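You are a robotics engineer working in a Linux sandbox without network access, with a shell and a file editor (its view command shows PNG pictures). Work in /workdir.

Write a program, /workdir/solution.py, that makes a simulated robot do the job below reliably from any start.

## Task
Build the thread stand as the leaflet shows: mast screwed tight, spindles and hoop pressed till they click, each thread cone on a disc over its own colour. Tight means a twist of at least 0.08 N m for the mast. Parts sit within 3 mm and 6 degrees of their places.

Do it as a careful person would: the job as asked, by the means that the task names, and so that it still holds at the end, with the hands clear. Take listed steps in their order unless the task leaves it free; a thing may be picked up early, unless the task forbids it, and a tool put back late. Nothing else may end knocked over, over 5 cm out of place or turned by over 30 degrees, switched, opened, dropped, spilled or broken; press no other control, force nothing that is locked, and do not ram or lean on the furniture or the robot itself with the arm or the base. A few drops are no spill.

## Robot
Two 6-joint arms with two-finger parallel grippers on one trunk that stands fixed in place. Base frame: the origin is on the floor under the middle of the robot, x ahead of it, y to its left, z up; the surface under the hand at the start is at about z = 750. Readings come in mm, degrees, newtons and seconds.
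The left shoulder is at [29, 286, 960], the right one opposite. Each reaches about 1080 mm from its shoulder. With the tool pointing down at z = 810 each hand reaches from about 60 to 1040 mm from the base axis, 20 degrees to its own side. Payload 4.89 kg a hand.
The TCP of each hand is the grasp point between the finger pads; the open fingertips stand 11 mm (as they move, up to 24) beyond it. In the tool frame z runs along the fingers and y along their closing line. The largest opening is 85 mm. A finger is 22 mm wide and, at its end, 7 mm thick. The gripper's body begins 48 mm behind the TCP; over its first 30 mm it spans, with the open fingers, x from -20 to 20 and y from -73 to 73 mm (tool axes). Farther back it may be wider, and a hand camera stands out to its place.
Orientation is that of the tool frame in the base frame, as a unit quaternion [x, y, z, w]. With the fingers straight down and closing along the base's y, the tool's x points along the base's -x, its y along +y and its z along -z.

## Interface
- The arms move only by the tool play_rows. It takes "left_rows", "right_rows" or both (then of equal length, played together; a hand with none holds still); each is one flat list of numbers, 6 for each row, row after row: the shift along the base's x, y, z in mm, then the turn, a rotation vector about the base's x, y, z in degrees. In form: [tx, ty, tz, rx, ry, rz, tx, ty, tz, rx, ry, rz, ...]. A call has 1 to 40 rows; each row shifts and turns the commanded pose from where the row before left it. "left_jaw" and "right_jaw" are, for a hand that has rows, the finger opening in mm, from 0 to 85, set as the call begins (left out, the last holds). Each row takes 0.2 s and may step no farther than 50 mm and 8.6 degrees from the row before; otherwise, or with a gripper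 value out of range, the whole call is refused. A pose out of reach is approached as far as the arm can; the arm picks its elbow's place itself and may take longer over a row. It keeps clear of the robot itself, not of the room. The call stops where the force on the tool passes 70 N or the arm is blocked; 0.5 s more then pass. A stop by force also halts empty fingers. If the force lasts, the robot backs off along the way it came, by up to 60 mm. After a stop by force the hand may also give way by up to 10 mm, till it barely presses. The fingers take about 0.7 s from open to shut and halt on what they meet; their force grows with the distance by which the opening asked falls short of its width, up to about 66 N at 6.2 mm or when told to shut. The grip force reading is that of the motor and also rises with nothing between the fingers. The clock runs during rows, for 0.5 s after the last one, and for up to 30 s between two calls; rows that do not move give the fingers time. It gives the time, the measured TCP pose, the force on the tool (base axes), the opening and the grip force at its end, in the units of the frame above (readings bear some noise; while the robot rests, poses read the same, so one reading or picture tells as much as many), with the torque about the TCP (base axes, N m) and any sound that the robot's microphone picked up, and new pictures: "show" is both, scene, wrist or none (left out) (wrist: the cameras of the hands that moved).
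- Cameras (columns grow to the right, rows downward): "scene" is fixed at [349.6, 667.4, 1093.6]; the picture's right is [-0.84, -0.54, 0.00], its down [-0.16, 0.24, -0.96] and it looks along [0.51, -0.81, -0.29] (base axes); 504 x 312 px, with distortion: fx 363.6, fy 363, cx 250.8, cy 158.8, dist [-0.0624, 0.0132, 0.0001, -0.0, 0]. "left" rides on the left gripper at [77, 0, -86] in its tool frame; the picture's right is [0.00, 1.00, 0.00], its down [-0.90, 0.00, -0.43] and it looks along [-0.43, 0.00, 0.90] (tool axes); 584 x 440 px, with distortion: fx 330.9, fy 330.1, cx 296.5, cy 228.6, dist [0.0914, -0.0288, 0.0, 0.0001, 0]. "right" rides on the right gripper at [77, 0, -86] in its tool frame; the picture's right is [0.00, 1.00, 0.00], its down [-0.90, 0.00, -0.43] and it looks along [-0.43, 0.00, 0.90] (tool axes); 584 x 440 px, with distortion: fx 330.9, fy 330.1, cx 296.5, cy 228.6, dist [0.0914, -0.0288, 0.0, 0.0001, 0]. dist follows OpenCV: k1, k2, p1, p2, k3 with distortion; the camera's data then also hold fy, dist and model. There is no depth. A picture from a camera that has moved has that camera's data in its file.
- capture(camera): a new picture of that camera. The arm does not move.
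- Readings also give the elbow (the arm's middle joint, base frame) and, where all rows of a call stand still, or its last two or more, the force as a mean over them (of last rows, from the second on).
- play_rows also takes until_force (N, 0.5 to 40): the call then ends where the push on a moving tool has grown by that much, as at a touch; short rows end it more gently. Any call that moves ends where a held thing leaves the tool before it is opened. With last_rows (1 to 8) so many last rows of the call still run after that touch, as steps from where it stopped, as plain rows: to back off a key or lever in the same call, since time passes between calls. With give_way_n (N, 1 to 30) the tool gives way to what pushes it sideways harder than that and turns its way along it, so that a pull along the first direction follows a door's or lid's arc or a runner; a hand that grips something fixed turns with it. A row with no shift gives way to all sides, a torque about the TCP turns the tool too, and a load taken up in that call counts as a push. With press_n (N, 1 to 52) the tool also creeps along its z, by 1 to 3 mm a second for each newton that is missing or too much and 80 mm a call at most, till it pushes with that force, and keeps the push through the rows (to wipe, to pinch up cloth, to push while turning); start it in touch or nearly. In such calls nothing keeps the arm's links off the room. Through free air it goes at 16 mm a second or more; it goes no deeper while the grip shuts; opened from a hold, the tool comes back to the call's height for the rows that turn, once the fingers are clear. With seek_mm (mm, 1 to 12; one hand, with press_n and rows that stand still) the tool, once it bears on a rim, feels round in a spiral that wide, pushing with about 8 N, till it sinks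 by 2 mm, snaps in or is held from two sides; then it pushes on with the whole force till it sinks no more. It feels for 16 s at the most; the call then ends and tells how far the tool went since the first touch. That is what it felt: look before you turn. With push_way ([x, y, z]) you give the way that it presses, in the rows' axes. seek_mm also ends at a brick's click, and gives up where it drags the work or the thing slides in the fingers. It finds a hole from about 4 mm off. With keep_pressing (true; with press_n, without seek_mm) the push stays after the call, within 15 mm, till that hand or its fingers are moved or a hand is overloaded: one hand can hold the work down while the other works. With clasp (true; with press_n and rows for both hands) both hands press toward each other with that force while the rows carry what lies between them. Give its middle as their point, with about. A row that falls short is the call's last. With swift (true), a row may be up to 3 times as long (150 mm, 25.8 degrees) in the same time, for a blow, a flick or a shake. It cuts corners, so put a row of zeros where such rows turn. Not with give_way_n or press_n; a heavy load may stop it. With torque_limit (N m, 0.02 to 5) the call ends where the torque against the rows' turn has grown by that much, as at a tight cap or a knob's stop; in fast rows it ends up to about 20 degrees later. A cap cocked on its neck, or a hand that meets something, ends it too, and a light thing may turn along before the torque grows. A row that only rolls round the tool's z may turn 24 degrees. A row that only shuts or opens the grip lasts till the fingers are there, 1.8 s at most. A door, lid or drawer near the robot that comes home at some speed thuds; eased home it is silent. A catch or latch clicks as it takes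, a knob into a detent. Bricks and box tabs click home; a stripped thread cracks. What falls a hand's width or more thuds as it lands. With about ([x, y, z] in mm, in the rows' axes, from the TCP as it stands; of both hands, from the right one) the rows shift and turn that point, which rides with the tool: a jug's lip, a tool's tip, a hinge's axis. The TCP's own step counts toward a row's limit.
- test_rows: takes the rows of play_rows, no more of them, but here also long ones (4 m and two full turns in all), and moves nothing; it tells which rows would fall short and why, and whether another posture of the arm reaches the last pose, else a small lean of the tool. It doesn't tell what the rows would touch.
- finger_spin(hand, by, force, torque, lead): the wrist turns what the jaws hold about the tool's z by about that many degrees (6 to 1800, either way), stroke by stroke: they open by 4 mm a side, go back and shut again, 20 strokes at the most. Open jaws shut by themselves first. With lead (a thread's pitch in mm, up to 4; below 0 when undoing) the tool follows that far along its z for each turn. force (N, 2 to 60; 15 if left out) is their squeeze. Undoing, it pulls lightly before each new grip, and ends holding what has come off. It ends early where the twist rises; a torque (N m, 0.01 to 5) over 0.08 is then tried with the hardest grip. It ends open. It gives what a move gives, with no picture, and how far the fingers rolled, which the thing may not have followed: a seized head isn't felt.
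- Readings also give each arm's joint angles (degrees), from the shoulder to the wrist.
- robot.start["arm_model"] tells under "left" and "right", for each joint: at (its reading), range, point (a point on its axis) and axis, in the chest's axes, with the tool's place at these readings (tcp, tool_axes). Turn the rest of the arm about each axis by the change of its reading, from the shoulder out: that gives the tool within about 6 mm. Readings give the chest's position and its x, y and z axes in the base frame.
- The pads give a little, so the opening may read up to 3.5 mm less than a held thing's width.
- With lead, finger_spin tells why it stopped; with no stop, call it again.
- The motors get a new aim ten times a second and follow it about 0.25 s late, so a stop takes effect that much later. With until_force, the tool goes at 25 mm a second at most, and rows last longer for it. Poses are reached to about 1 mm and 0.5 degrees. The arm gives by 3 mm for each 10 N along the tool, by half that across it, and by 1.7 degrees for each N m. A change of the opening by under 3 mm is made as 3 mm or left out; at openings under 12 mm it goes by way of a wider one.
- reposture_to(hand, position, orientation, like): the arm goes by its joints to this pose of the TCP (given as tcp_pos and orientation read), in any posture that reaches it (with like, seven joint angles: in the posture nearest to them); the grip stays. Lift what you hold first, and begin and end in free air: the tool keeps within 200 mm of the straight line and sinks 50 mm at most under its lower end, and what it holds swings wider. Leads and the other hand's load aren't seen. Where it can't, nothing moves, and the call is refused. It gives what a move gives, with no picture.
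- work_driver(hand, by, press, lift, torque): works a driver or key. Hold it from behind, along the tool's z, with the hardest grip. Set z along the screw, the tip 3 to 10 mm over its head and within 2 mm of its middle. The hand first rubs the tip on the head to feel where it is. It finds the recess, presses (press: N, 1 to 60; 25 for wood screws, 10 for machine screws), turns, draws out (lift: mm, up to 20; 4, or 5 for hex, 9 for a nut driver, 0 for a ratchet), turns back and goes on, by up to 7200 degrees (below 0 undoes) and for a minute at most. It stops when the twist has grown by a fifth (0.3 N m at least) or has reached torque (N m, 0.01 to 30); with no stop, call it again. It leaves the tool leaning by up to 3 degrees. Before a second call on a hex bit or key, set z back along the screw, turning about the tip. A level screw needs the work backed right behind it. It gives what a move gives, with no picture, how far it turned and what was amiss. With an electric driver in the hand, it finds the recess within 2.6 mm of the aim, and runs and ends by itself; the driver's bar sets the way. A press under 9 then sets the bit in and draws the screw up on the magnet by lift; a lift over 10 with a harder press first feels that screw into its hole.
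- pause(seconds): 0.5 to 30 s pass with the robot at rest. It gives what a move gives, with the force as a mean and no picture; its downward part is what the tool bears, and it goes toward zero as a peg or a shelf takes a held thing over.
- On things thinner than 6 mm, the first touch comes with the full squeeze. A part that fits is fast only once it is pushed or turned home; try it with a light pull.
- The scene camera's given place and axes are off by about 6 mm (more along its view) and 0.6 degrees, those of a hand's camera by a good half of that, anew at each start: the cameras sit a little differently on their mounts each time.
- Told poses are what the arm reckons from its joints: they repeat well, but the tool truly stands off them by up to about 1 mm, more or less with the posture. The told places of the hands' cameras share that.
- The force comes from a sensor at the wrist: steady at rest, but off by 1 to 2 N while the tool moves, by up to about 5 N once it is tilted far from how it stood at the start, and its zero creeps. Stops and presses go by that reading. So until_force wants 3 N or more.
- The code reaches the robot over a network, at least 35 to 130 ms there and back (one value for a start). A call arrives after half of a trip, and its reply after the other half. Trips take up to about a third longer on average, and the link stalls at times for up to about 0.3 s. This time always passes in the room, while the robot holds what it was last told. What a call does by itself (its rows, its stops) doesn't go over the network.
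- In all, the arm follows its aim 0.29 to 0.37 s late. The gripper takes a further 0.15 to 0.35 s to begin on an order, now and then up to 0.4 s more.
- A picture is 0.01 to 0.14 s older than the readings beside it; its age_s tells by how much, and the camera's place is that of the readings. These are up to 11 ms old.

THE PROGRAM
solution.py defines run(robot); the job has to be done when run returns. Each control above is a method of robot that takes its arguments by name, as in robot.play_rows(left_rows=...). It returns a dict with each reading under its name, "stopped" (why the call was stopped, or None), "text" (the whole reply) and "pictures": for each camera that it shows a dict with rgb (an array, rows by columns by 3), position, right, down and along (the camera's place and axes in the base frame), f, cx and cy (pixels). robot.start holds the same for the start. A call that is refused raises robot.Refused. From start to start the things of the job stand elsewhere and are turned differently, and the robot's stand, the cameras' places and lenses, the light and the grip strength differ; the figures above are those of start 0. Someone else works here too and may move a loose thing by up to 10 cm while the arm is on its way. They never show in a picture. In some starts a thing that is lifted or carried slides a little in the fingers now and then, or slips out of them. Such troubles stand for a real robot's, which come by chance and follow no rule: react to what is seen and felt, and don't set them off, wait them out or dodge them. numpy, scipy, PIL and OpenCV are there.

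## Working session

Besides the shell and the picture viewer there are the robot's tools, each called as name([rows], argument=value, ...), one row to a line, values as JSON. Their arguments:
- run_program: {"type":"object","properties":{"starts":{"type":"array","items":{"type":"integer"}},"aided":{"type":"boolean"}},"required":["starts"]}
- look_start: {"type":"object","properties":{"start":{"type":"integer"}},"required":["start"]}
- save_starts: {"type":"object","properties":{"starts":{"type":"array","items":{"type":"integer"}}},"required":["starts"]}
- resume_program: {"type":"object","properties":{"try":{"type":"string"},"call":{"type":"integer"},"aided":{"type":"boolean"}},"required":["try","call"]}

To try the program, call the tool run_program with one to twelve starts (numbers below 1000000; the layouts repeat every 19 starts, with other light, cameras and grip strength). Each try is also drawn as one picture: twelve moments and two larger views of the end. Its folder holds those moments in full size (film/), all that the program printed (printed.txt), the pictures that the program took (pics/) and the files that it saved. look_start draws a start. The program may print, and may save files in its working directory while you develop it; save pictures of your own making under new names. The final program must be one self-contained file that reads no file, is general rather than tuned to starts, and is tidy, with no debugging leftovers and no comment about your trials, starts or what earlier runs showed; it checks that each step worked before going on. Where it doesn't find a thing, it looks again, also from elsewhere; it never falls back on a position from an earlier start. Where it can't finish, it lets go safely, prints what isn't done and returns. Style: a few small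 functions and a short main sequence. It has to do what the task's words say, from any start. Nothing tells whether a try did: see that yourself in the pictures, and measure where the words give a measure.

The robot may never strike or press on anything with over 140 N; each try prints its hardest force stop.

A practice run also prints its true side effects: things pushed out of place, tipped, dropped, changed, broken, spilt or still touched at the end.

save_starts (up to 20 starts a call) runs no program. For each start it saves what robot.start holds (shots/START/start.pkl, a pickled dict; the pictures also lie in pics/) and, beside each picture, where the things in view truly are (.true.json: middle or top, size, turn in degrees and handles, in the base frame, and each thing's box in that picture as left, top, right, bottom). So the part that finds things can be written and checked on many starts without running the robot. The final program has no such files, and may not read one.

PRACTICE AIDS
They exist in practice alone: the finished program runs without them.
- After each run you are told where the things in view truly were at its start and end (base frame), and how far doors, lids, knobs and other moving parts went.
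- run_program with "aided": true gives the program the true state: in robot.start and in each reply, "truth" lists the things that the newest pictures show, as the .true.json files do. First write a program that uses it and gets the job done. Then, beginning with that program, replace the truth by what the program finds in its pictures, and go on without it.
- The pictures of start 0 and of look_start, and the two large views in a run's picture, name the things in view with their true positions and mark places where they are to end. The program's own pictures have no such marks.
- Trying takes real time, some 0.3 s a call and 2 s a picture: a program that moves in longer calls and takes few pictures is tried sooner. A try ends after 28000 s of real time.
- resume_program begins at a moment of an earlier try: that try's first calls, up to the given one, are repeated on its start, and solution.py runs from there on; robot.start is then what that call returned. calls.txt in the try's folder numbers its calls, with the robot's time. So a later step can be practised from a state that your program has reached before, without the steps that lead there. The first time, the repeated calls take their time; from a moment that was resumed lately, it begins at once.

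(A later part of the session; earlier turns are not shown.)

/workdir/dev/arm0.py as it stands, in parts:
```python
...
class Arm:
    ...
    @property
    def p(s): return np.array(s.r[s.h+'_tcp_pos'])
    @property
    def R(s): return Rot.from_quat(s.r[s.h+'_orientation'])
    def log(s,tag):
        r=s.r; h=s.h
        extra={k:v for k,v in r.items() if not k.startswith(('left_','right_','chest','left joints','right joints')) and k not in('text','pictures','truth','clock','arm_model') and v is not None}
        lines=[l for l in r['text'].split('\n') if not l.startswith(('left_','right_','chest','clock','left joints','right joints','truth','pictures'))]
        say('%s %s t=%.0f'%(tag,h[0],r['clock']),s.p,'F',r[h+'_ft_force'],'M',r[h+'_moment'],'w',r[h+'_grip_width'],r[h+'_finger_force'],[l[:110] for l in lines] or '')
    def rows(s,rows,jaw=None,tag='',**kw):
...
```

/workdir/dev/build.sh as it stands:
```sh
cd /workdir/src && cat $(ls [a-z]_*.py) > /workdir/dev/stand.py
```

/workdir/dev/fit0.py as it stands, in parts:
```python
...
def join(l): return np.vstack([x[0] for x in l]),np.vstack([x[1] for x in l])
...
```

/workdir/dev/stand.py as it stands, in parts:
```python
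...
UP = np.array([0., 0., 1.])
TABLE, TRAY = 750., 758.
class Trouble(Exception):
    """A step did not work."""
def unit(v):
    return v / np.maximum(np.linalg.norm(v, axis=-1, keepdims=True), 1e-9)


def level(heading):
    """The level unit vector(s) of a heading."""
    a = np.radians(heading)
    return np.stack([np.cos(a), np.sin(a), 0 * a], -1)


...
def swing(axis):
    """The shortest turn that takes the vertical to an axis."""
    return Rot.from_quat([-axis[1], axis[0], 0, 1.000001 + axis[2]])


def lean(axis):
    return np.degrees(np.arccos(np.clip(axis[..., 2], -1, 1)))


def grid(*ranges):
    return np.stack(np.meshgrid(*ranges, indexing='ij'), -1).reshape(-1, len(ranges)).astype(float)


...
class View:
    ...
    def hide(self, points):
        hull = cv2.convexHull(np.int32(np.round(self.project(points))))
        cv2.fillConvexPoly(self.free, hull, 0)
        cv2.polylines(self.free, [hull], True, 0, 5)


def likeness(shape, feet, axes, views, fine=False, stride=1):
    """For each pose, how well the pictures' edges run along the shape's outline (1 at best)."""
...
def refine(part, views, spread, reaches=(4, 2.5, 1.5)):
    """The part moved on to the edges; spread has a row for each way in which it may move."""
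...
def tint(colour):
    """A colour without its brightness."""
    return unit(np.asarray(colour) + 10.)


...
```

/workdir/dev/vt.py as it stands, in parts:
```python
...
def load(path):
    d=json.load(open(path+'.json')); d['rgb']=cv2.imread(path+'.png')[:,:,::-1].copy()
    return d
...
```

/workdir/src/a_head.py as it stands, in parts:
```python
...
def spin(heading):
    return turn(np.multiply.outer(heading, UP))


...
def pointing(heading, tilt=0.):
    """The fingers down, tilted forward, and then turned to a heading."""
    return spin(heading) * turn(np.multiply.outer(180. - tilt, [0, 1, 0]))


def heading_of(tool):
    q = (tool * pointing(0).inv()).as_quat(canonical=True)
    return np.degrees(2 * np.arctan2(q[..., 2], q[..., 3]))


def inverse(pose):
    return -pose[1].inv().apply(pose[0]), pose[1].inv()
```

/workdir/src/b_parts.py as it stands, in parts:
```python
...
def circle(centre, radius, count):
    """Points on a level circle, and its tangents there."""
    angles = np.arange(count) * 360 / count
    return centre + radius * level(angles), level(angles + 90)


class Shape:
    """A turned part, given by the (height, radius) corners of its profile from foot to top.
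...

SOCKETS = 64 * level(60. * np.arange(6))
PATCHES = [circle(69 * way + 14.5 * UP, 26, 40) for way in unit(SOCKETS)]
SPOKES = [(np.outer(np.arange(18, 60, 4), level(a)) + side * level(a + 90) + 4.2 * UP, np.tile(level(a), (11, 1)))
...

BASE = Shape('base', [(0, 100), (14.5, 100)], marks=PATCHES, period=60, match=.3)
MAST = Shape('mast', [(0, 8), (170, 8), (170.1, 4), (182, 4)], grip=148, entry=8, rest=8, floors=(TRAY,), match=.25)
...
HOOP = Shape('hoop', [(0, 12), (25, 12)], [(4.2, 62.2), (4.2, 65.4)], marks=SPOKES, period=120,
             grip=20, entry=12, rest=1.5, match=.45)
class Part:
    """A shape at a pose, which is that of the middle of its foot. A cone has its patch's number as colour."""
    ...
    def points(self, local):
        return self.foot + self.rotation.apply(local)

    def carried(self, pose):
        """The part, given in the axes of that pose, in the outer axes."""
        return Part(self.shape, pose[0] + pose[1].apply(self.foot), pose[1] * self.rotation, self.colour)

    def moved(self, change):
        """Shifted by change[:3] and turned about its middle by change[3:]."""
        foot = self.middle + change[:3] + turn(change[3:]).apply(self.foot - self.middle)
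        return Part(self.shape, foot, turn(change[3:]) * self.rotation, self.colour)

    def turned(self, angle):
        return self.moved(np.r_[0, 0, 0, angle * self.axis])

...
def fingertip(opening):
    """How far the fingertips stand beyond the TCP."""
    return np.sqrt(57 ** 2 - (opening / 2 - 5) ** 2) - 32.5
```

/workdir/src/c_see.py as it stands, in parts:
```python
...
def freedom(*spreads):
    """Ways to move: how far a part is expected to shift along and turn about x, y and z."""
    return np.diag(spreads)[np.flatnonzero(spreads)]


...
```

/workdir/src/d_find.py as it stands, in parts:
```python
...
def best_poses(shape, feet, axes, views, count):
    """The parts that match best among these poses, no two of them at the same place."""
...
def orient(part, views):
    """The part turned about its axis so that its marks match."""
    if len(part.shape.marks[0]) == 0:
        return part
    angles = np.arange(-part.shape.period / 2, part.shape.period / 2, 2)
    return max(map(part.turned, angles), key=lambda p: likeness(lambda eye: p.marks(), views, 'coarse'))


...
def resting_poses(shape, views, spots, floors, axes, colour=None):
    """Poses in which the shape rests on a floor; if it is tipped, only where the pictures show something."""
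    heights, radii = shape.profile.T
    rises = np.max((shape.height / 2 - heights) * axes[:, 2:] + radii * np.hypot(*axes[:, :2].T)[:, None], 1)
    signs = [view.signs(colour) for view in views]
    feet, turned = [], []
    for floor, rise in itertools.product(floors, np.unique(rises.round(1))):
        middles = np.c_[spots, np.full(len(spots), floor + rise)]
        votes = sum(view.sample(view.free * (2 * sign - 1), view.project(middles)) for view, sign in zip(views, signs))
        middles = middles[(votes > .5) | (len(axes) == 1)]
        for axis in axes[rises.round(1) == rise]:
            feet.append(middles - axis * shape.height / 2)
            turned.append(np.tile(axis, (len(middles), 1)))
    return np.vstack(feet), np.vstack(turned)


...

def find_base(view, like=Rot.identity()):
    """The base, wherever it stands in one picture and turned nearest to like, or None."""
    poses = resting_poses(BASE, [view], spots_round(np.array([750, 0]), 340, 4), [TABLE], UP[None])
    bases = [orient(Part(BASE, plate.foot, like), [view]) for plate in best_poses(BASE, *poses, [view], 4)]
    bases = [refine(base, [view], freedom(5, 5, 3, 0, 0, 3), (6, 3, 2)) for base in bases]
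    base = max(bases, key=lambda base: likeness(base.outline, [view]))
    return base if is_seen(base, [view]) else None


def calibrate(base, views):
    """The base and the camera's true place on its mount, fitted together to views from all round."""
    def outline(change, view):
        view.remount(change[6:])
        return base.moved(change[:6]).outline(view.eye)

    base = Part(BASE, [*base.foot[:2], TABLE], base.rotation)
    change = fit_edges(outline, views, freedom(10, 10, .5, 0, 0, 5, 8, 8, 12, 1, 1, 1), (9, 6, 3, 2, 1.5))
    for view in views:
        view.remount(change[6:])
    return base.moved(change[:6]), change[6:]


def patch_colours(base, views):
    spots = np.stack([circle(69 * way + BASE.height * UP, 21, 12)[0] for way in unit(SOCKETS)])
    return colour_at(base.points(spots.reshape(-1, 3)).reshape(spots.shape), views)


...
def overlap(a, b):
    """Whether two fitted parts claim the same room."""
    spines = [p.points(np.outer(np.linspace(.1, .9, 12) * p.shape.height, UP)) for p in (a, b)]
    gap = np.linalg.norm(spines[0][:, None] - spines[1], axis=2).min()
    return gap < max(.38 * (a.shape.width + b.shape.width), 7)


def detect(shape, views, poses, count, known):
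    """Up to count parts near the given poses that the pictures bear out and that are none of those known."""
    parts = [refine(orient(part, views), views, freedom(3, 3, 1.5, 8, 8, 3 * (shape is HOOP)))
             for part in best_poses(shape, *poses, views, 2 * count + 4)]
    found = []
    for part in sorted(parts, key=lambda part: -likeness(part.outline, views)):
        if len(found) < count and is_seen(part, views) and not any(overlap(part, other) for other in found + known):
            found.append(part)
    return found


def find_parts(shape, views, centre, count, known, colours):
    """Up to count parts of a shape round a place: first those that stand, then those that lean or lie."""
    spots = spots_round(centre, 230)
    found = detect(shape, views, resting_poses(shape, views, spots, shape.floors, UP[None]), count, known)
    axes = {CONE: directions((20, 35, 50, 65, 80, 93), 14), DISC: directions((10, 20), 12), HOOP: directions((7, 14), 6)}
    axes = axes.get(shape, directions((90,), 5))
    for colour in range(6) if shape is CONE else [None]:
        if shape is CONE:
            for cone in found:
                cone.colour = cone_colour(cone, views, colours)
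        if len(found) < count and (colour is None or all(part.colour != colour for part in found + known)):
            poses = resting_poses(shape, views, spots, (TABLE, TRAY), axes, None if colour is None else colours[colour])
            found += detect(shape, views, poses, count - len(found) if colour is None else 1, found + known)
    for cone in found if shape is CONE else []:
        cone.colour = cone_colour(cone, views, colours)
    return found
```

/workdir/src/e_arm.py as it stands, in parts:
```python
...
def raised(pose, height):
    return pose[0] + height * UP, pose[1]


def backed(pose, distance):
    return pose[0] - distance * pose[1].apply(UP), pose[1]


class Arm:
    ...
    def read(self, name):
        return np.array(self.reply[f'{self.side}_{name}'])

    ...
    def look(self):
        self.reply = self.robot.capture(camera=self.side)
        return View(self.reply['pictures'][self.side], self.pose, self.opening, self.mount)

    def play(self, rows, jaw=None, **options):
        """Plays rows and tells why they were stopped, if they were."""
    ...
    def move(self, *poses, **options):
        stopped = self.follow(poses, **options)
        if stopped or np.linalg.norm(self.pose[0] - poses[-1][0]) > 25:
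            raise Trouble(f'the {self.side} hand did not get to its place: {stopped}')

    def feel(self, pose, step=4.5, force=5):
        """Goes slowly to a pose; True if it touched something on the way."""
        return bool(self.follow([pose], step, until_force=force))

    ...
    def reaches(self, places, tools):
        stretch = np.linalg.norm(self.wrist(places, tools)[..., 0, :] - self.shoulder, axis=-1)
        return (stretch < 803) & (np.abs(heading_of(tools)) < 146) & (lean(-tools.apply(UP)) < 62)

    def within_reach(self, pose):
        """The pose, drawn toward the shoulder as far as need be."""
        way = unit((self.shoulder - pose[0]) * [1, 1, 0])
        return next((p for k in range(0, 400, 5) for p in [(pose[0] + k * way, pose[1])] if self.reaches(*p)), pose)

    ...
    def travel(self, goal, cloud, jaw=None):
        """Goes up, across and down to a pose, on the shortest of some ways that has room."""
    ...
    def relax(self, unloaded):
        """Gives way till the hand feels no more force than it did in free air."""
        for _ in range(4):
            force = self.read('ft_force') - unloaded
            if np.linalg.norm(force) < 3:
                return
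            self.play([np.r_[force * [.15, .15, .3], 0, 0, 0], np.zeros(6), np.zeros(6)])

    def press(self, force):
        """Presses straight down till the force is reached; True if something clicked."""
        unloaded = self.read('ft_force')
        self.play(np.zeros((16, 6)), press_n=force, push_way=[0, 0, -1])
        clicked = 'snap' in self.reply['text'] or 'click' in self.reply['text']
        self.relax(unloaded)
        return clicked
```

```bash
cd /workdir/src && python3 - <<'E'
s=open('b_parts.py').read()
s=s.replace("BASE = Shape('base', [(0, 100), (14.5, 100)], marks=PATCHES, period=60, match=.3)","BASE = Shape('base', [(0, 100), (PLATE, 100), (PLATE + .1, 12), (28, 12)], marks=PATCHES, period=60, grip=28, match=.3)")
s=s.replace("SOCKETS = 64","PLATE = 14.5\nSOCKETS = 64").replace("69 * way + 14.5 * UP","69 * way + PLATE * UP")
open('b_parts.py','w').write(s)
s=open('d_find.py').read()
s=s.replace("69 * way + BASE.height * UP","69 * way + PLATE * UP")
s=s.replace('''def detect(shape, views, poses, count, known):
    """Up to count parts near the given poses that the pictures bear out and that are none of those known."""
    parts = [refine(orient(part, views), views, freedom(3, 3, 1.5, 8, 8, 3 * (shape is HOOP)))
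             for part in best_poses(shape, *poses, views, 2 * count + 4)]
''','''def settle(part, views):
    """The part fitted to the views; if it then stands about upright on a floor, exactly so."""
    part = refine(orient(part, views), views, freedom(3, 3, 1.5, 8, 8, 3 * (part.shape is HOOP)))
    floor = min(part.shape.floors, key=lambda floor: abs(floor - part.foot[2]))
    if lean(part.axis) > (3 if part.shape is HOOP else 7) or abs(floor - part.foot[2]) > 5:
        return part
    part = Part(part.shape, [*part.middle[:2], floor], swing(part.axis).inv() * part.rotation)
    return refine(part, views, freedom(2, 2, 0, 0, 0, 0), (2, 1.5))


def detect(shape, views, poses, count, known):
    """Up to count parts near the given poses that the pictures bear out and that are none of those known."""
    parts = [settle(part, views) for part in best_poses(shape, *poses, views, 2 * count + 4)]
''')
s=s.replace("and not any(overlap(part, other) for other in found + known)","and not any(overlap(part, other) for other in found + known)")
open('d_find.py','w').write(s)
E
cat > f_job.py <<'E'
# ---------------------------------------------------------------- knowing where things are

CAMERA, SIGHT = np.array([77, 0, -86]), unit(np.array([-.43, 0, .9]))
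COUNTS = {MAST: 1, SPINDLE: 6, DISC: 6, CONE: 6, HOOP: 1}


class Work:
    """The arms, the base, the parts mounted on it (in its axes) and the loose parts."""

    def __init__(self, robot):
        self.arms = [Arm(robot, 'right'), Arm(robot, 'left')]
        self.base, self.mounted, self.loose = None, [], []

    def parts(self):
        return [part.carried(self.base.pose) for part in self.mounted] + self.loose

    def missing(self, shape):
        return COUNTS[shape] - sum(part.shape is shape for part in self.mounted + self.loose)

    def cloud(self, without=None):
        """Points on everything that a hand has to keep clear of."""
        if self.base is None:
            return np.zeros((1, 3))
        sockets = [self.base.points(circle(socket + 27 * UP, 10, 8)[0]) for socket in SOCKETS]
        return np.vstack(sockets + [part.cloud() for part in [self.base] + self.parts() if part is not without])

    def park(self, arm):
        place = np.array([500, arm.shoulder[1], 1080])
        if np.linalg.norm(arm.pose[0] - place) > 10:
            arm.travel((place, pointing(0)), self.cloud())

    def use(self, arm):
        """Gets the other arm out of this one's way."""
        self.park(self.arms[arm is self.arms[0]])
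        return arm

    def nearest_arm(self, place):
        return min(self.arms, key=lambda arm: np.linalg.norm(arm.shoulder - place))

    def view(self, arm, target, heading, pitch, distance):
        """A picture of a place from a heading, pitch degrees off the vertical."""
        tool = pointing(heading, pitch - 25.5)
        pose = arm.within_reach((target - tool.apply(CAMERA + distance * SIGHT), tool))
        self.use(arm).travel(pose, self.cloud(), jaw=85)
        return arm.look()


def seek_base(work, arm):
    """Looks for the base from one place after another; it keeps the turn that its colours give it."""
    like = work.base.rotation if work.base else Rot.identity()
    first = work.base.foot if work.base else np.array([780, 0, TABLE])
    for shift, heading in (((0, 0), 0), ((0, 120), 30), ((0, -120), -30), ((130, 0), 0), ((-130, 0), 0)):
        view = work.view(arm, first + [*shift, 0], heading, 28, 440)
        base = find_base(view, like)
        if base and arm.colours is None:
            return base
        if base:
            for part in work.mounted:
                view.hide(part.carried(base.pose).cloud())
            return max((base.turned(angle) for angle in range(0, 360, 60)),
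                       key=lambda base: (tint(patch_colours(base, [view])) * tint(arm.colours)).sum())
    raise Trouble('the base is nowhere to be seen')


def measure_base(work, arm):
    """Finds the base, and calibrates the arm's camera on it from all round."""
    for _ in range(3):
        base = seek_base(work, arm)
        views = [work.view(arm, base.foot + 10 * level(heading), heading, pitch, distance)
                 for heading, pitch, distance in ((-90, 25.5, 350), (-20, 45, 400), (20, 10, 330), (90, 25.5, 350))]
        base, mount = calibrate(base, views)
        if all(is_seen(base, [view]) for view in views):
            work.base, arm.mount, arm.colours = base, mount, patch_colours(base, views)
            return
    raise Trouble('the base cannot be measured')


def check_base(work, arm, view):
    """Fits the base anew in a picture; False if it is no longer where it was."""
    for part in [part.carried(work.base.pose) for part in work.mounted] + ([arm.held] if arm.load else []):
        view.hide(part.cloud())
    base = refine(work.base, [view], freedom(3, 3, 1, 0, 0, 1))
    if is_seen(base, [view]):
        work.base = base
    return work.base is base


def search(work, shapes, first):
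    """Looks at one place and then at others till all loose parts of these shapes are known."""
    others = [first[0] + [-130, 0, 0], first[0] + [130, 0, 0]]
    others += list(work.base.foot + grid([-110, 110], [-400, -200, 0, 200, 400], [0]))
    for centre in list(first) + sorted(others, key=lambda place: np.linalg.norm(place - first[0])):
        if not any(work.missing(shape) for shape in shapes):
            return
        arm, target = work.nearest_arm(centre), np.array([centre[0] + 30, centre[1], 790])
        views = [work.view(arm, target, *way) for way in ((-45, 35, 370), (0, 18, 390), (45, 35, 370))]
        for shape in filter(work.missing, shapes):
            work.loose += find_parts(shape, views, centre, work.missing(shape), work.parts(), arm.colours)


# ---------------------------------------------------------------- taking and placing

TILTS = (0, 8, -8, 16, -16, 25, -25, 35, -35, 45, -45, 55, -55)
PLAY = 16


def tool_for(part, held, angle=0):
    """The tool pose that brings a held part to where part is, turned about its axis by an angle."""
    tool = part.rotation * spin(angle) * held.rotation.inv()
    return part.foot - tool.apply(held.foot), tool


def awkwardness(arm, poses, opening, cloud, rise):
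    """For each pose a cost that is infinite if it, or the way up from it, is out of reach or blocked."""
    places, tools = poses
    cost = np.abs(heading_of(tools)) / 60 + lean(-tools.apply(UP)) / 8
    able = arm.reaches(places, tools) & arm.reaches(places + rise * UP, tools)
    if able.any():
        room = arm.room(places[able], tools[able], opening, cloud)
        cost[able] += np.where(room > 1, 2 * np.maximum(12 - room, 0), np.inf)
    return np.where(able, cost, np.inf)


def best_grasp(arm, part, tilt, cloud):
    """The cost of the best grasp with the fingers tilted so much to the part's axis, and the part in that grasp."""
    shape = part.shape
    tools = swing(part.axis) * pointing(np.degrees(np.arctan2(*part.axis[1::-1])) + np.arange(0, 360, 15), tilt)
    fingers, tip = tools.apply(UP), fingertip(shape.width)
    grip = np.interp(lean(part.axis), [30, 70], [shape.grip, shape.height * .6])
    places = part.foot + grip * part.axis - (tip - min(12, grip - 1)) * fingers
    tips = grid([-11, 11], [-shape.width / 2 - 9, shape.width / 2 + 9], [tip])
    sunk = part.cloud()[:, 2].min() + 1 - places[:, 2] - (tools.as_matrix()[:, 2] @ tips.T).min(1)
    shallow = np.maximum(sunk, 0) / np.maximum(-fingers[:, 2], .1)
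    places -= shallow[:, None] * fingers
    cost = shallow + awkwardness(arm, (places, tools), shape.width + PLAY, cloud, 50)
    best = np.argmin(cost)
    return cost[best], part.carried(inverse((places[best], tools[best])))


def best_placing(arm, held, goal, cloud):
    """The cost of the best way to bring a held part to a goal, and the goal turned to suit it."""
    angles = np.arange(0., 360, held.shape.period)
    cost = awkwardness(arm, tool_for(goal, held, angles), held.shape.width + PLAY, cloud, held.shape.entry + 25)
    return cost.min(), angles[np.argmin(cost)]


def plan(work, part, goals):
    """The arm, the grasp and the goal that suit best to take a part to one of the goals, or None."""
    cloud, best = work.cloud(without=part), (np.inf, None)
    for tilt, arm in itertools.product(TILTS, work.arms):
        extra = abs(tilt) / 3 + 10 * (arm is not work.nearest_arm(part.foot))
        cost, held = best_grasp(arm, part, tilt, cloud) if extra < best[0] else (np.inf, None)
        for goal in goals if cost + extra < best[0] else []:
            total = cost + extra + best_placing(arm, held, goal, cloud)[0]
            best = min(best, (total, (arm, held, goal)), key=lambda option: option[0])
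    return best[1]


def recheck(part, view):
    """The part as a close picture shows it; it must still be about where it was."""
    part = refine(part, [view], freedom(3, 3, 0, 0, 0, 0), (7, 4, 2.5, 1.5))
    if not is_seen(part, [view]):
        raise Trouble(f'the {part.shape.name} is not where it was')
    return part


def take(work, arm, part, held):
    """Grips a loose part as planned and lifts it."""
    shape = part.shape
    work.use(arm).travel(backed(tool_for(part, held), 70), work.cloud(), jaw=shape.width + PLAY)
    work.loose.remove(part)
    part = recheck(part, arm.look())
    arm.move(backed(tool_for(part, held), 62))
    if arm.feel(tool_for(part, held)) and np.linalg.norm(arm.pose[0] - tool_for(part, held)[0]) > 3:
        raise Trouble(f'the fingers met something on their way to the {shape.name}')
    held = recheck(part, arm.look()).carried(inverse(arm.pose))
    arm.jaw(shape.width - 8)
    if not -4 < arm.opening - shape.width < 3:
        raise Trouble(f'the fingers did not get hold of the {shape.name}')
    arm.load, arm.origin = held.moved(np.r_[0, -held.middle[1], 0, 0, 0, 0]), arm.pose
    arm.move(raised(arm.pose, 50), step=20)


def check_load(arm, view):
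    """Measures how the part sits in the fingers, in which it can slide and swivel."""
    x, y, z = arm.pose[1].as_matrix().T
    slid = [arm.held.moved(np.r_[-down * UP, 0, 0, 0]) for down in np.arange(-4, 30, 1.5)]
    held = max(slid, key=lambda part: likeness(part.outline, [view], 'coarse'))
    held = refine(held, [view], np.array([[*x, 0, 0, 0], [*z, 0, 0, 0], [*y * .1, 0, 0, 0], [0, 0, 0, *y]]))
    arm.load = held.carried(inverse(arm.pose))


def hover(work, arm, seat):
    """Brings the load just over its seat, checks load and base, and gives the tool pose at which it will rest."""
    shape = seat.shape
    for _ in range(4):
        goal = seat.moved(np.r_[shape.rest * UP, 0, 0, 0]).carried(work.base.pose)
        cost, angle = best_placing(arm, arm.load, goal, work.cloud())
        if cost == np.inf:
            raise Trouble(f'there is no room to put the {shape.name} on')
        arm.travel(raised(tool_for(goal, arm.load, angle), shape.entry - shape.rest + 20), work.cloud())
        view = arm.look()
        check_load(arm, view)
        if check_base(work, arm, view):
            return tool_for(seat.moved(np.r_[shape.rest * UP, 0, 0, 0]).carried(work.base.pose), arm.load, angle)
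        raise Trouble('the base is not where it was')


def lower(arm, rest, is_home=lambda arm: True):
    """Lowers the load till it rests; where it meets a rim instead, it tries again a little to each side."""
    shape, unloaded = arm.load.shape, arm.read('ft_force')
    above = shape.entry - shape.rest
    for shift in np.vstack([np.zeros(3), circle(0, 1.3, 5)[0], circle(0, 2.6, 8)[0]]):
        aim = rest[0] + shift, rest[1]
        arm.move(raised(aim, above + 6))
        arm.move(raised(aim, above + 5))
        for _ in range(3):
            arm.feel(raised(aim, -3), step=3 if above < 20 else 4.5)
            height = arm.pose[0][2] - rest[0][2]
            if not 2.5 < height < above - 5:
                break
            arm.relax(unloaded)
            aim = np.r_[arm.pose[0][:2], rest[0][2]], rest[1]
        if height < 2.5 and is_home(arm):
            return
        arm.move(raised(arm.pose, above + 6 - height))
    raise Trouble(f'the {shape.name} does not go on')


def let_go(arm, back=70):
    """Opens the fingers and draws them away."""
    opening, arm.load = (arm.load.shape.width if arm.load else arm.opening) + PLAY, None
    arm.jaw(opening)
    arm.move(backed(arm.pose, back), step=20)


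def press_home(work, arm, seat):
    """Presses on a part's top with shut fingers till it clicks."""
    part = seat.carried(work.base.pose)
    pusher = Part(seat.shape, [0, 0, fingertip(0) + seat.shape.height], pointing(0).inv())
    angles = np.arange(0., 360, 10)
    pose = tool_for(part, pusher, angles[np.argmin(awkwardness(arm, tool_for(part.moved(np.r_[5 * UP, 0, 0, 0]), pusher, angles), 0, work.cloud(), 30))])
    arm.travel(raised(pose, 25), work.cloud(), jaw=0)
    arm.feel(pose, step=3)
    clicked = arm.press(35) or arm.press(52)
    arm.move(raised(arm.pose, 30))
    if not clicked:
        raise Trouble(f'the {seat.shape.name} does not click')


def thread_bites(arm):
    """Gives the mast a third of a turn and tries it with a light pull."""
    about = (arm.held.foot - arm.pose[0]).tolist()
    arm.play([[0, 0, -1, 0, 0, 0]] + [[0, 0, -.03, 0, 0, -8]] * 15 + [[0] * 6] * 2, about=about)
    start = arm.pose
    return arm.feel(raised(start, 7), step=1.5, force=9)


def screw_tight(work, arm, seat):
    """Takes the mast from straight above and turns it till it is tight."""
    upright = Part(MAST, [0, 0, MAST.grip + 12], pointing(0).inv())
    pose = raised(tool_for(seat.carried(work.base.pose), upright, 0), 0)
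    pose = np.r_[pose[0][:2], pose[0][2] + MAST.rest], pointing(0)
    arm.travel(raised(pose, 70), work.cloud(), jaw=MAST.width + PLAY)
    arm.feel(pose)
    for _ in range(6):
        arm.reply = arm.robot.finger_spin(hand=arm.side, by=1800, force=20, torque=.13, lead=1.25)
        if 'torque' in (arm.reply['stopped'] or ''):
            return let_go(arm)
    raise Trouble('the mast does not get tight')


def mount(work, part, seat):
    """Takes a loose part and mounts it on a seat, which is given in the base's axes."""
    shape = part.shape
    choice = plan(work, part, [seat.moved(np.r_[shape.rest * UP, 0, 0, 0]).carried(work.base.pose)])
    if choice is None:
        raise Trouble(f'there is no way to take the {shape.name}')
    arm = choice[0]
    take(work, arm, part, choice[1])
    rest = hover(work, arm, seat)
    unloaded = arm.read('ft_force')
    lower(arm, rest, *([thread_bites] if shape is MAST else []))
    arm.relax(unloaded)
    clicked = shape is SPINDLE and arm.press(.45 * float(arm.read('finger_force')))
    let_go(arm)
    work.mounted.append(seat)
    if shape is MAST:
        screw_tight(work, arm, seat)
    elif shape in (SPINDLE, HOOP) and not clicked:
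        press_home(work, arm, seat)
    else:
        confirm(work, arm, seat)


def confirm(work, arm, seat):
    view = arm.look()
    is_seen(refine(seat.carried(work.base.pose), [view], freedom(1, 1, 1, 0, 0, 0)), [view])


def draw_base_near(work):
    """Slides the base toward the robot by its boss till both hands can work on it from straight above."""
    for _ in range(3):
        base = work.base
        way = max(base.foot[0] - arm.shoulder[0] - np.sqrt(800 ** 2 - (base.foot[1] - arm.shoulder[1]) ** 2) for arm in work.arms)
        if way < 12:
            return
        arm = work.use(work.nearest_arm(base.foot))
        poses = [(base.foot + (41 + tilt / 5) * UP - tilt / 4 * level(-60 * arm.sign), pointing(-60 * arm.sign, tilt)) for tilt in range(0, 25, 4)]
        pose = next((pose for pose in poses if arm.reaches(*raised(pose, 20))), poses[-1])
        arm.travel(backed(pose, 70), work.cloud(), jaw=BASE.width + PLAY)
        if check_base(work, arm, arm.look()) and not arm.feel(pose):
            arm.jaw(BASE.width - 8)
            arm.move((pose[0] - [way, 0, 0], pose[1]), step=12)
            work.base = base.moved(np.r_[-way, 0, 0, 0, 0, 0])
        let_go(arm)
        work.base = seek_base(work, arm)


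def seats(work):
    """The seats in the base's axes, in the leaflet's order. The hoop's spokes point at red and every second patch."""
    red = int(np.argmax(tint(work.arms[0].colours) @ [1, -1, -1]))
    ring = [Part(shape, socket + height * UP, colour=k if shape is CONE else None)
            for shape, height in ((SPINDLE, 16), (DISC, 31), (CONE, 41)) for k, socket in enumerate(SOCKETS)]
    return [Part(MAST, 28 * UP), *ring, Part(HOOP, 198 * UP, spin(60. * red))]


def recover(work, shape, place):
    """Puts back what a hand still holds, and finds the loose parts of that shape anew."""
    for arm in work.arms:
        if arm.load:
            arm.move(raised(arm.pose, 30))
            arm.travel(raised(arm.origin, 50), work.cloud())
            arm.feel(raised(arm.origin, -2))
        if arm.pose[0][2] < 1000:
            let_go(arm)
    work.loose = [part for part in work.loose if part.shape is not shape or np.linalg.norm(part.foot - place) > 180]
    search(work, [shape], [place])


def mount_next(work, todo):
    """Mounts one part of the shape whose turn it is, the most awkward one first; tries again if that goes wrong."""
    shape = todo[0].shape
    for _ in range(6):
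        pairs = [(part, seat) for part in work.loose for seat in todo if part.shape is seat.shape is shape and part.colour == seat.colour]
        if not pairs:
            break
        part, seat = min(pairs, key=lambda pair: pair[0].foot[0] - 20 * lean(pair[0].axis))
        try:
            mount(work, part, seat)
            return todo.remove(seat)
        except Trouble as trouble:
            print(f'Trying again: {trouble}.')
            recover(work, shape, part.foot)
    raise Trouble(f'no {shape.name} could be mounted')


def run(robot):
    work = Work(robot)
    for arm in work.arms:
        measure_base(work, arm)
    search(work, [DISC, CONE], [work.base.foot + [-60, 235, 0]])
    search(work, [MAST, SPINDLE, HOOP], [work.base.foot + [-60, -225, 0]])
    draw_base_near(work)
    todo = seats(work)
    while todo:
        mount_next(work, todo)
    for arm in work.arms:
        work.park(arm)
E
sh /workdir/dev/build.sh
cat > /workdir/dev/harness.py <<'E'
"""dev only: runs stand.py with a log of calls and of what the functions found"""
import sys, time, traceback, pickle, json, numpy as np
import stand as S
np.set_printoptions(precision=1,suppress=True,linewidth=200,floatmode='fixed')
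LOG=open('log.txt','w'); STATE={'truth':[],'n':0,'t':0}
def say(*a): print(*a,file=LOG,flush=True)
def P(p):
    if p is None: return 'None'
    e=''
    T=[t for t in STATE['truth'] if p.shape.name in t['name'].split()[-1]]
    if T:
        c=p.middle if p.shape is not S.BASE else p.foot+[0,0,18]
        d=min((c-t['centre'] for t in T),key=np.linalg.norm); e=' err%s'%d
    return '%s%s%s l%.0f h%.0f%s'%(p.shape.name,'' if p.colour is None else p.colour,p.foot,S.lean(p.axis),S.heading_of(p.rotation*S.pointing(0)),e)
class Bot:
    def __init__(s,r): s.r=r; s.start=r.start; s.Refused=r.Refused; STATE['truth']=r.start.get('truth',[])
    def __getattr__(s,name):
        def call(**kw):
            r=getattr(s.r,name)(**kw); STATE['n']+=1; STATE['t']=r['clock']
            if r.get('truth'): STATE['truth']=r['truth']
            h=kw.get('hand') or kw.get('camera') or ('left' if 'left_rows' in kw else 'right')
            if h=='scene': return r
            opts={k.split('_',1)[1] if k.startswith(h) else k:(len(v)//6 if k.endswith('rows') else round(v,1) if isinstance(v,float) else v) for k,v in kw.items() if k not in('hand','camera','about','push_way')}
            lines=[l[:120] for l in r['text'].split('\n') if l and not l.startswith(('left_','right_','chest','clock','truth','pictures'))]
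            R=S.Rot.from_quat(r[h+'_orientation'])
            say('  #%d t%.0f %s %s'%(STATE['n'],r['clock'],h[0],name[:4]),' '.join('%s=%s'%x for x in opts.items()),np.array(r[h+'_tcp_pos']),'h%.0f l%.0f'%(S.heading_of(R),S.lean(-R.apply(S.UP))),'F',np.array(r[h+'_ft_force']),'Mz',r[h+'_moment'][2],'w',r[h+'_grip_width'],r[h+'_finger_force'],lines or '')
            if name=='capture':
                json.dump({'tcp':r[h+'_tcp_pos'],'q':r[h+'_orientation'],'w':r[h+'_grip_width'],'truth':r.get('truth',[]),'mount':[a.mount.tolist() for a in STATE['work'].arms if a.side==h][0]},open('c%03d.json'%STATE['n'],'w'))
            return r
        return call
def spy(name,show):
    f=getattr(S,name,None)
    if f is None: return
    def g(*a,**k):
        t=time.process_time(); out=f(*a,**k); t=time.process_time()-t
        try: say(name,show(out,*a),'(%.1fs)'%t if t>.5 else '')
        except Exception as e: say(name,'?',repr(e))
        return out
    setattr(S,name,g)
def run(robot,main=None):
    W=S.Work.__init__
    def init(s,r): W(s,r); STATE['work']=s
    S.Work.__init__=init
    L=lambda p,vs:' m%.2f'%S.likeness(p.outline,vs)
    spy('find_base',lambda o,v,*a:P(o)+(L(o,[v]) if o else ''))
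    spy('calibrate',lambda o,b,vs:P(o[0])+' '+str(np.round(o[1],2).tolist())+''.join(L(o[0],[v]) for v in vs))
    spy('find_parts',lambda o,sh,vs,c,n,*a:'%s %d/%d\n     '%(sh.name,len(o),n)+'\n     '.join(P(p)+L(p,vs) for p in o))
    spy('plan',lambda o,w,p,g:P(p)+' -> '+('None' if o is None else o[0].side+' held '+str(o[1].foot)+' t%.0f'%(180-S.lean(o[1].axis))))
    spy('recheck',lambda o,p,v:P(o)+' d%s'%(o.foot-p.foot)[:2]+L(o,[v]))
    spy('check_load',lambda o,a,v:'%s ax%s '%(a.load.foot,np.round(a.load.axis*57.3,1)[:2])+P(a.held)+L(a.held,[v]))
    spy('check_base',lambda o,w,a,v:str(o)+' '+P(w.base)+L(w.base,[v]))
    spy('hover',lambda o,*a:'rest %s'%o[0])
    spy('thread_bites',lambda o,*a:o)
    seen=S.is_seen
    def is_seen(p,vs):
        o=seen(p,vs)
        if sys._getframe(1).f_code.co_name in('confirm',) or (not o and sys._getframe(1).f_code.co_name in('recheck','check_base','<genexpr>')): say('is_seen',o,P(p),L(p,vs))
        return o
    S.is_seen=is_seen
    def loud(*a): say('PRINT',*a); print(*a)
    S.print=loud
    t=time.time()
    try: (main or S.run)(Bot(robot))
    except Exception: say(traceback.format_exc()); print(traceback.format_exc()[-300:])
    say('END real %.0f cpu %.0f sim %.0f'%(time.time()-t,time.process_time(),STATE['t']))
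E
cat > /workdir/solution.py <<'E'
import sys; sys.path.insert(0,'/workdir/dev')
from harness import run
E
cd /workdir; python3 -c "
import sys; sys.path.insert(0,'dev')
from stand import *
print(heading_of(pointing(np.array([30.,-100]),10)), pointing(0,10).apply(UP), pointing(0).as_quat(), [len(s.cloud) for s in (BASE,MAST,SPINDLE,DISC,CONE,HOOP)],[s.width for s in (BASE,MAST,SPINDLE,DISC,CONE,HOOP)], fingertip(np.array([0,8,42,85])))"
```

```text
[  30. -100.] [ 0.17364818  0.         -0.98480775] [0.000000e+00 1.000000e+00 0.000000e+00 6.123234e-17] [144, 132, 96, 34, 139, 112] [np.float64(24.0), np.float64(16.0), np.float64(8.0), np.float64(42.0), np.float64(33.87745559141593), np.float64(24.0)] [24.28027827 24.4912274  22.20831747 10.42726406]
```

run_program(starts=[19,22,25], aided=true)

```text
start 19: the program ran to its end; ended at 7 s after 3 calls; force stops 0; side effects: none; picture: runs/011_start19/film.png
truly, at the start (base frame, mm): thread stand base middle [826.0, -34.0, 768.0], turned -79.0 degrees; cone disc middle [650.0, 268.0, 763.0], turned -90.0 degrees; purple thread cone middle [877.0, 200.0, 792.0], turned -90.0 degrees; cone disc middle [650.0, 200.0, 763.0], turned -90.0 degrees; yellow thread cone middle [805.0, 268.0, 792.0], turned -90.0 degrees; cone disc middle [635.0, 126.0, 763.0], turned 176.0 degrees; green thread cone middle [877.0, 132.0, 792.0], turned -90.0 degrees; cone disc middle [712.0, 277.0, 763.0], turned -155.0 degrees; cream thread cone middle [805.0, 132.0, 792.0], turned -90.0 degrees; cone disc middle [722.0, 200.0, 763.0], turned -90.0 degrees; red thread cone middle [860.0, 283.0, 792.0], turned 86.0 degrees; cone disc middle [722.0, 132.0, 763.0], turned -90.0 degrees; blue thread cone middle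 [805.0, 200.0, 792.0], turned -90.0 degrees; spindle middle [765.0, -200.0, 813.0], turned -90.0 degrees; spindle middle [765.0, -250.0, 813.0], turned -90.0 degrees; spindle middle [765.0, -300.0, 813.0], turned -90.0 degrees
truly, at the end (base frame, mm): thread stand base middle [826.0, -34.0, 768.0], turned -79.0 degrees; cone disc middle [650.0, 268.0, 763.0], turned -90.0 degrees; purple thread cone middle [877.0, 200.0, 792.0], turned -90.0 degrees; cone disc middle [650.0, 200.0, 763.0], turned -90.0 degrees; yellow thread cone middle [805.0, 268.0, 792.0], turned -90.0 degrees; cone disc middle [635.0, 126.0, 763.0], turned 176.0 degrees; green thread cone middle [877.0, 132.0, 792.0], turned -90.0 degrees; cone disc middle [712.0, 277.0, 763.0], turned -155.0 degrees; cream thread cone middle [805.0, 132.0, 792.0], turned -90.0 degrees; cone disc middle [722.0, 200.0, 763.0], turned -90.0 degrees; red thread cone middle [860.0, 283.0, 792.0], turned 86.0 degrees; cone disc middle [722.0, 132.0, 763.0], turned -90.0 degrees; blue thread cone middle [805.0, 200.0, 792.0], turned -90.0 degrees; spindle middle [765.0, -200.0, 813.0], turned -90.0 degrees; spindle middle [765.0, -250.0, 813.0], turned -90.0 degrees; spindle middle [765.0, -300.0, 813.0], turned -90.0 degrees
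y = self.robot.capture(camera=self.side)
                 ~~~~~~~~~~~~~~~~~~^^^^^^^^^^^^^^^^^^
  File "/workdir/dev/harness.py", line 19, in call
    r=getattr(s.r,name)(**kw); STATE['n']+=1; STATE['t']=r['clock']
                                                         ~^^^^^^^^^
KeyError: 'clock'

start 22: the program ran to its end; ended at 8 s after 3 calls; force stops 0; side effects: none; picture: runs/011_start22/film.png
truly, at the start (base frame, mm): thread stand base middle [814.0, -95.0, 768.0], turned -92.0 degrees; cone disc middle [650.0, 218.0, 763.0], turned -90.0 degrees; purple thread cone middle [877.0, 150.0, 792.0], turned -90.0 degrees; cone disc middle [633.0, 153.0, 763.0], turned -110.0 degrees; yellow thread cone middle [800.0, 249.0, 792.0], turned -14.0 degrees; cone disc middle [650.0, 82.0, 763.0], turned -90.0 degrees; green thread cone middle [877.0, 82.0, 792.0], turned -90.0 degrees; cone disc middle [722.0, 218.0, 763.0], turned -90.0 degrees; cream thread cone middle [805.0, 82.0, 792.0], turned -90.0 degrees; cone disc middle [722.0, 150.0, 763.0], turned -90.0 degrees; red thread cone middle [877.0, 218.0, 792.0], turned -90.0 degrees; cone disc middle [740.0, 88.0, 763.0], turned 64.0 degrees; blue thread cone middle [818.0, 189.0, 792.0], turned -5.0 degrees; spindle middle [765.0, -250.0, 813.0], turned -90.0 degrees; spindle middle [765.0, -300.0, 813.0], turned -90.0 degrees; spindle middle [765.0, -350.0, 813.0], turned -90.0 degrees
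truly, at the end (base frame, mm): thread stand base middle [814.0, -95.0, 768.0], turned -92.0 degrees; cone disc middle [650.0, 218.0, 763.0], turned -90.0 degrees; purple thread cone middle [877.0, 150.0, 792.0], turned -90.0 degrees; cone disc middle [633.0, 153.0, 763.0], turned -110.0 degrees; yellow thread cone middle [800.0, 249.0, 792.0], turned -14.0 degrees; cone disc middle [650.0, 82.0, 763.0], turned -90.0 degrees; green thread cone middle [877.0, 82.0, 792.0], turned -90.0 degrees; cone disc middle [722.0, 218.0, 763.0], turned -90.0 degrees; cream thread cone middle [805.0, 82.0, 792.0], turned -90.0 degrees; cone disc middle [722.0, 150.0, 763.0], turned -90.0 degrees; red thread cone middle [877.0, 218.0, 792.0], turned -90.0 degrees; cone disc middle [740.0, 88.0, 763.0], turned 64.0 degrees; blue thread cone middle [818.0, 189.0, 792.0], turned -5.0 degrees; spindle middle [765.0, -250.0, 813.0], turned -90.0 degrees; spindle middle [765.0, -300.0, 813.0], turned -90.0 degrees; spindle middle [765.0, -350.0, 813.0], turned -90.0 degrees
y = self.robot.capture(camera=self.side)
                 ~~~~~~~~~~~~~~~~~~^^^^^^^^^^^^^^^^^^
  File "/workdir/dev/harness.py", line 19, in call
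    r=getattr(s.r,name)(**kw); STATE['n']+=1; STATE['t']=r['clock']
                                                         ~^^^^^^^^^
KeyError: 'clock'

start 25: the program ran to its end; ended at 6 s after 3 calls; force stops 0; side effects: none; picture: runs/011_start25/film.png
truly, at the start (base frame, mm): thread stand base middle [827.0, 61.0, 768.0], turned -86.0 degrees; cone disc middle [650.0, 368.0, 763.0], turned -90.0 degrees; purple thread cone middle [877.0, 300.0, 792.0], turned -90.0 degrees; cone disc middle [650.0, 300.0, 763.0], turned -90.0 degrees; yellow thread cone middle [788.0, 365.0, 792.0], turned -116.0 degrees; cone disc middle [650.0, 232.0, 763.0], turned -90.0 degrees; green thread cone middle [877.0, 232.0, 792.0], turned -90.0 degrees; cone disc middle [722.0, 368.0, 763.0], turned -90.0 degrees; cream thread cone middle [805.0, 232.0, 792.0], turned -90.0 degrees; cone disc middle [722.0, 300.0, 763.0], turned -90.0 degrees; red thread cone middle [877.0, 368.0, 792.0], turned -90.0 degrees; cone disc middle [722.0, 232.0, 763.0], turned -90.0 degrees; blue thread cone middle [800.0, 288.0, 792.0], turned -96.0 degrees; spindle middle [764.0, -101.0, 813.0], turned -89.0 degrees; spindle middle [765.0, -151.0, 813.0], turned -89.0 degrees; spindle middle [766.0, -201.0, 813.0], turned -89.0 degrees
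truly, at the end (base frame, mm): thread stand base middle [827.0, 61.0, 768.0], turned -86.0 degrees; cone disc middle [650.0, 368.0, 763.0], turned -90.0 degrees; purple thread cone middle [877.0, 300.0, 792.0], turned -90.0 degrees; cone disc middle [650.0, 300.0, 763.0], turned -90.0 degrees; yellow thread cone middle [788.0, 365.0, 792.0], turned -116.0 degrees; cone disc middle [650.0, 232.0, 763.0], turned -90.0 degrees; green thread cone middle [877.0, 232.0, 792.0], turned -90.0 degrees; cone disc middle [722.0, 368.0, 763.0], turned -90.0 degrees; cream thread cone middle [805.0, 232.0, 792.0], turned -90.0 degrees; cone disc middle [722.0, 300.0, 763.0], turned -90.0 degrees; red thread cone middle [877.0, 368.0, 792.0], turned -90.0 degrees; cone disc middle [722.0, 232.0, 763.0], turned -90.0 degrees; blue thread cone middle [800.0, 288.0, 792.0], turned -96.0 degrees; spindle middle [764.0, -101.0, 813.0], turned -89.0 degrees; spindle middle [765.0, -151.0, 813.0], turned -89.0 degrees; spindle middle [766.0, -201.0, 813.0], turned -89.0 degrees
y = self.robot.capture(camera=self.side)
                 ~~~~~~~~~~~~~~~~~~^^^^^^^^^^^^^^^^^^
  File "/workdir/dev/harness.py", line 19, in call
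    r=getattr(s.r,name)(**kw); STATE['n']+=1; STATE['t']=r['clock']
                                                         ~^^^^^^^^^
KeyError: 'clock'
```

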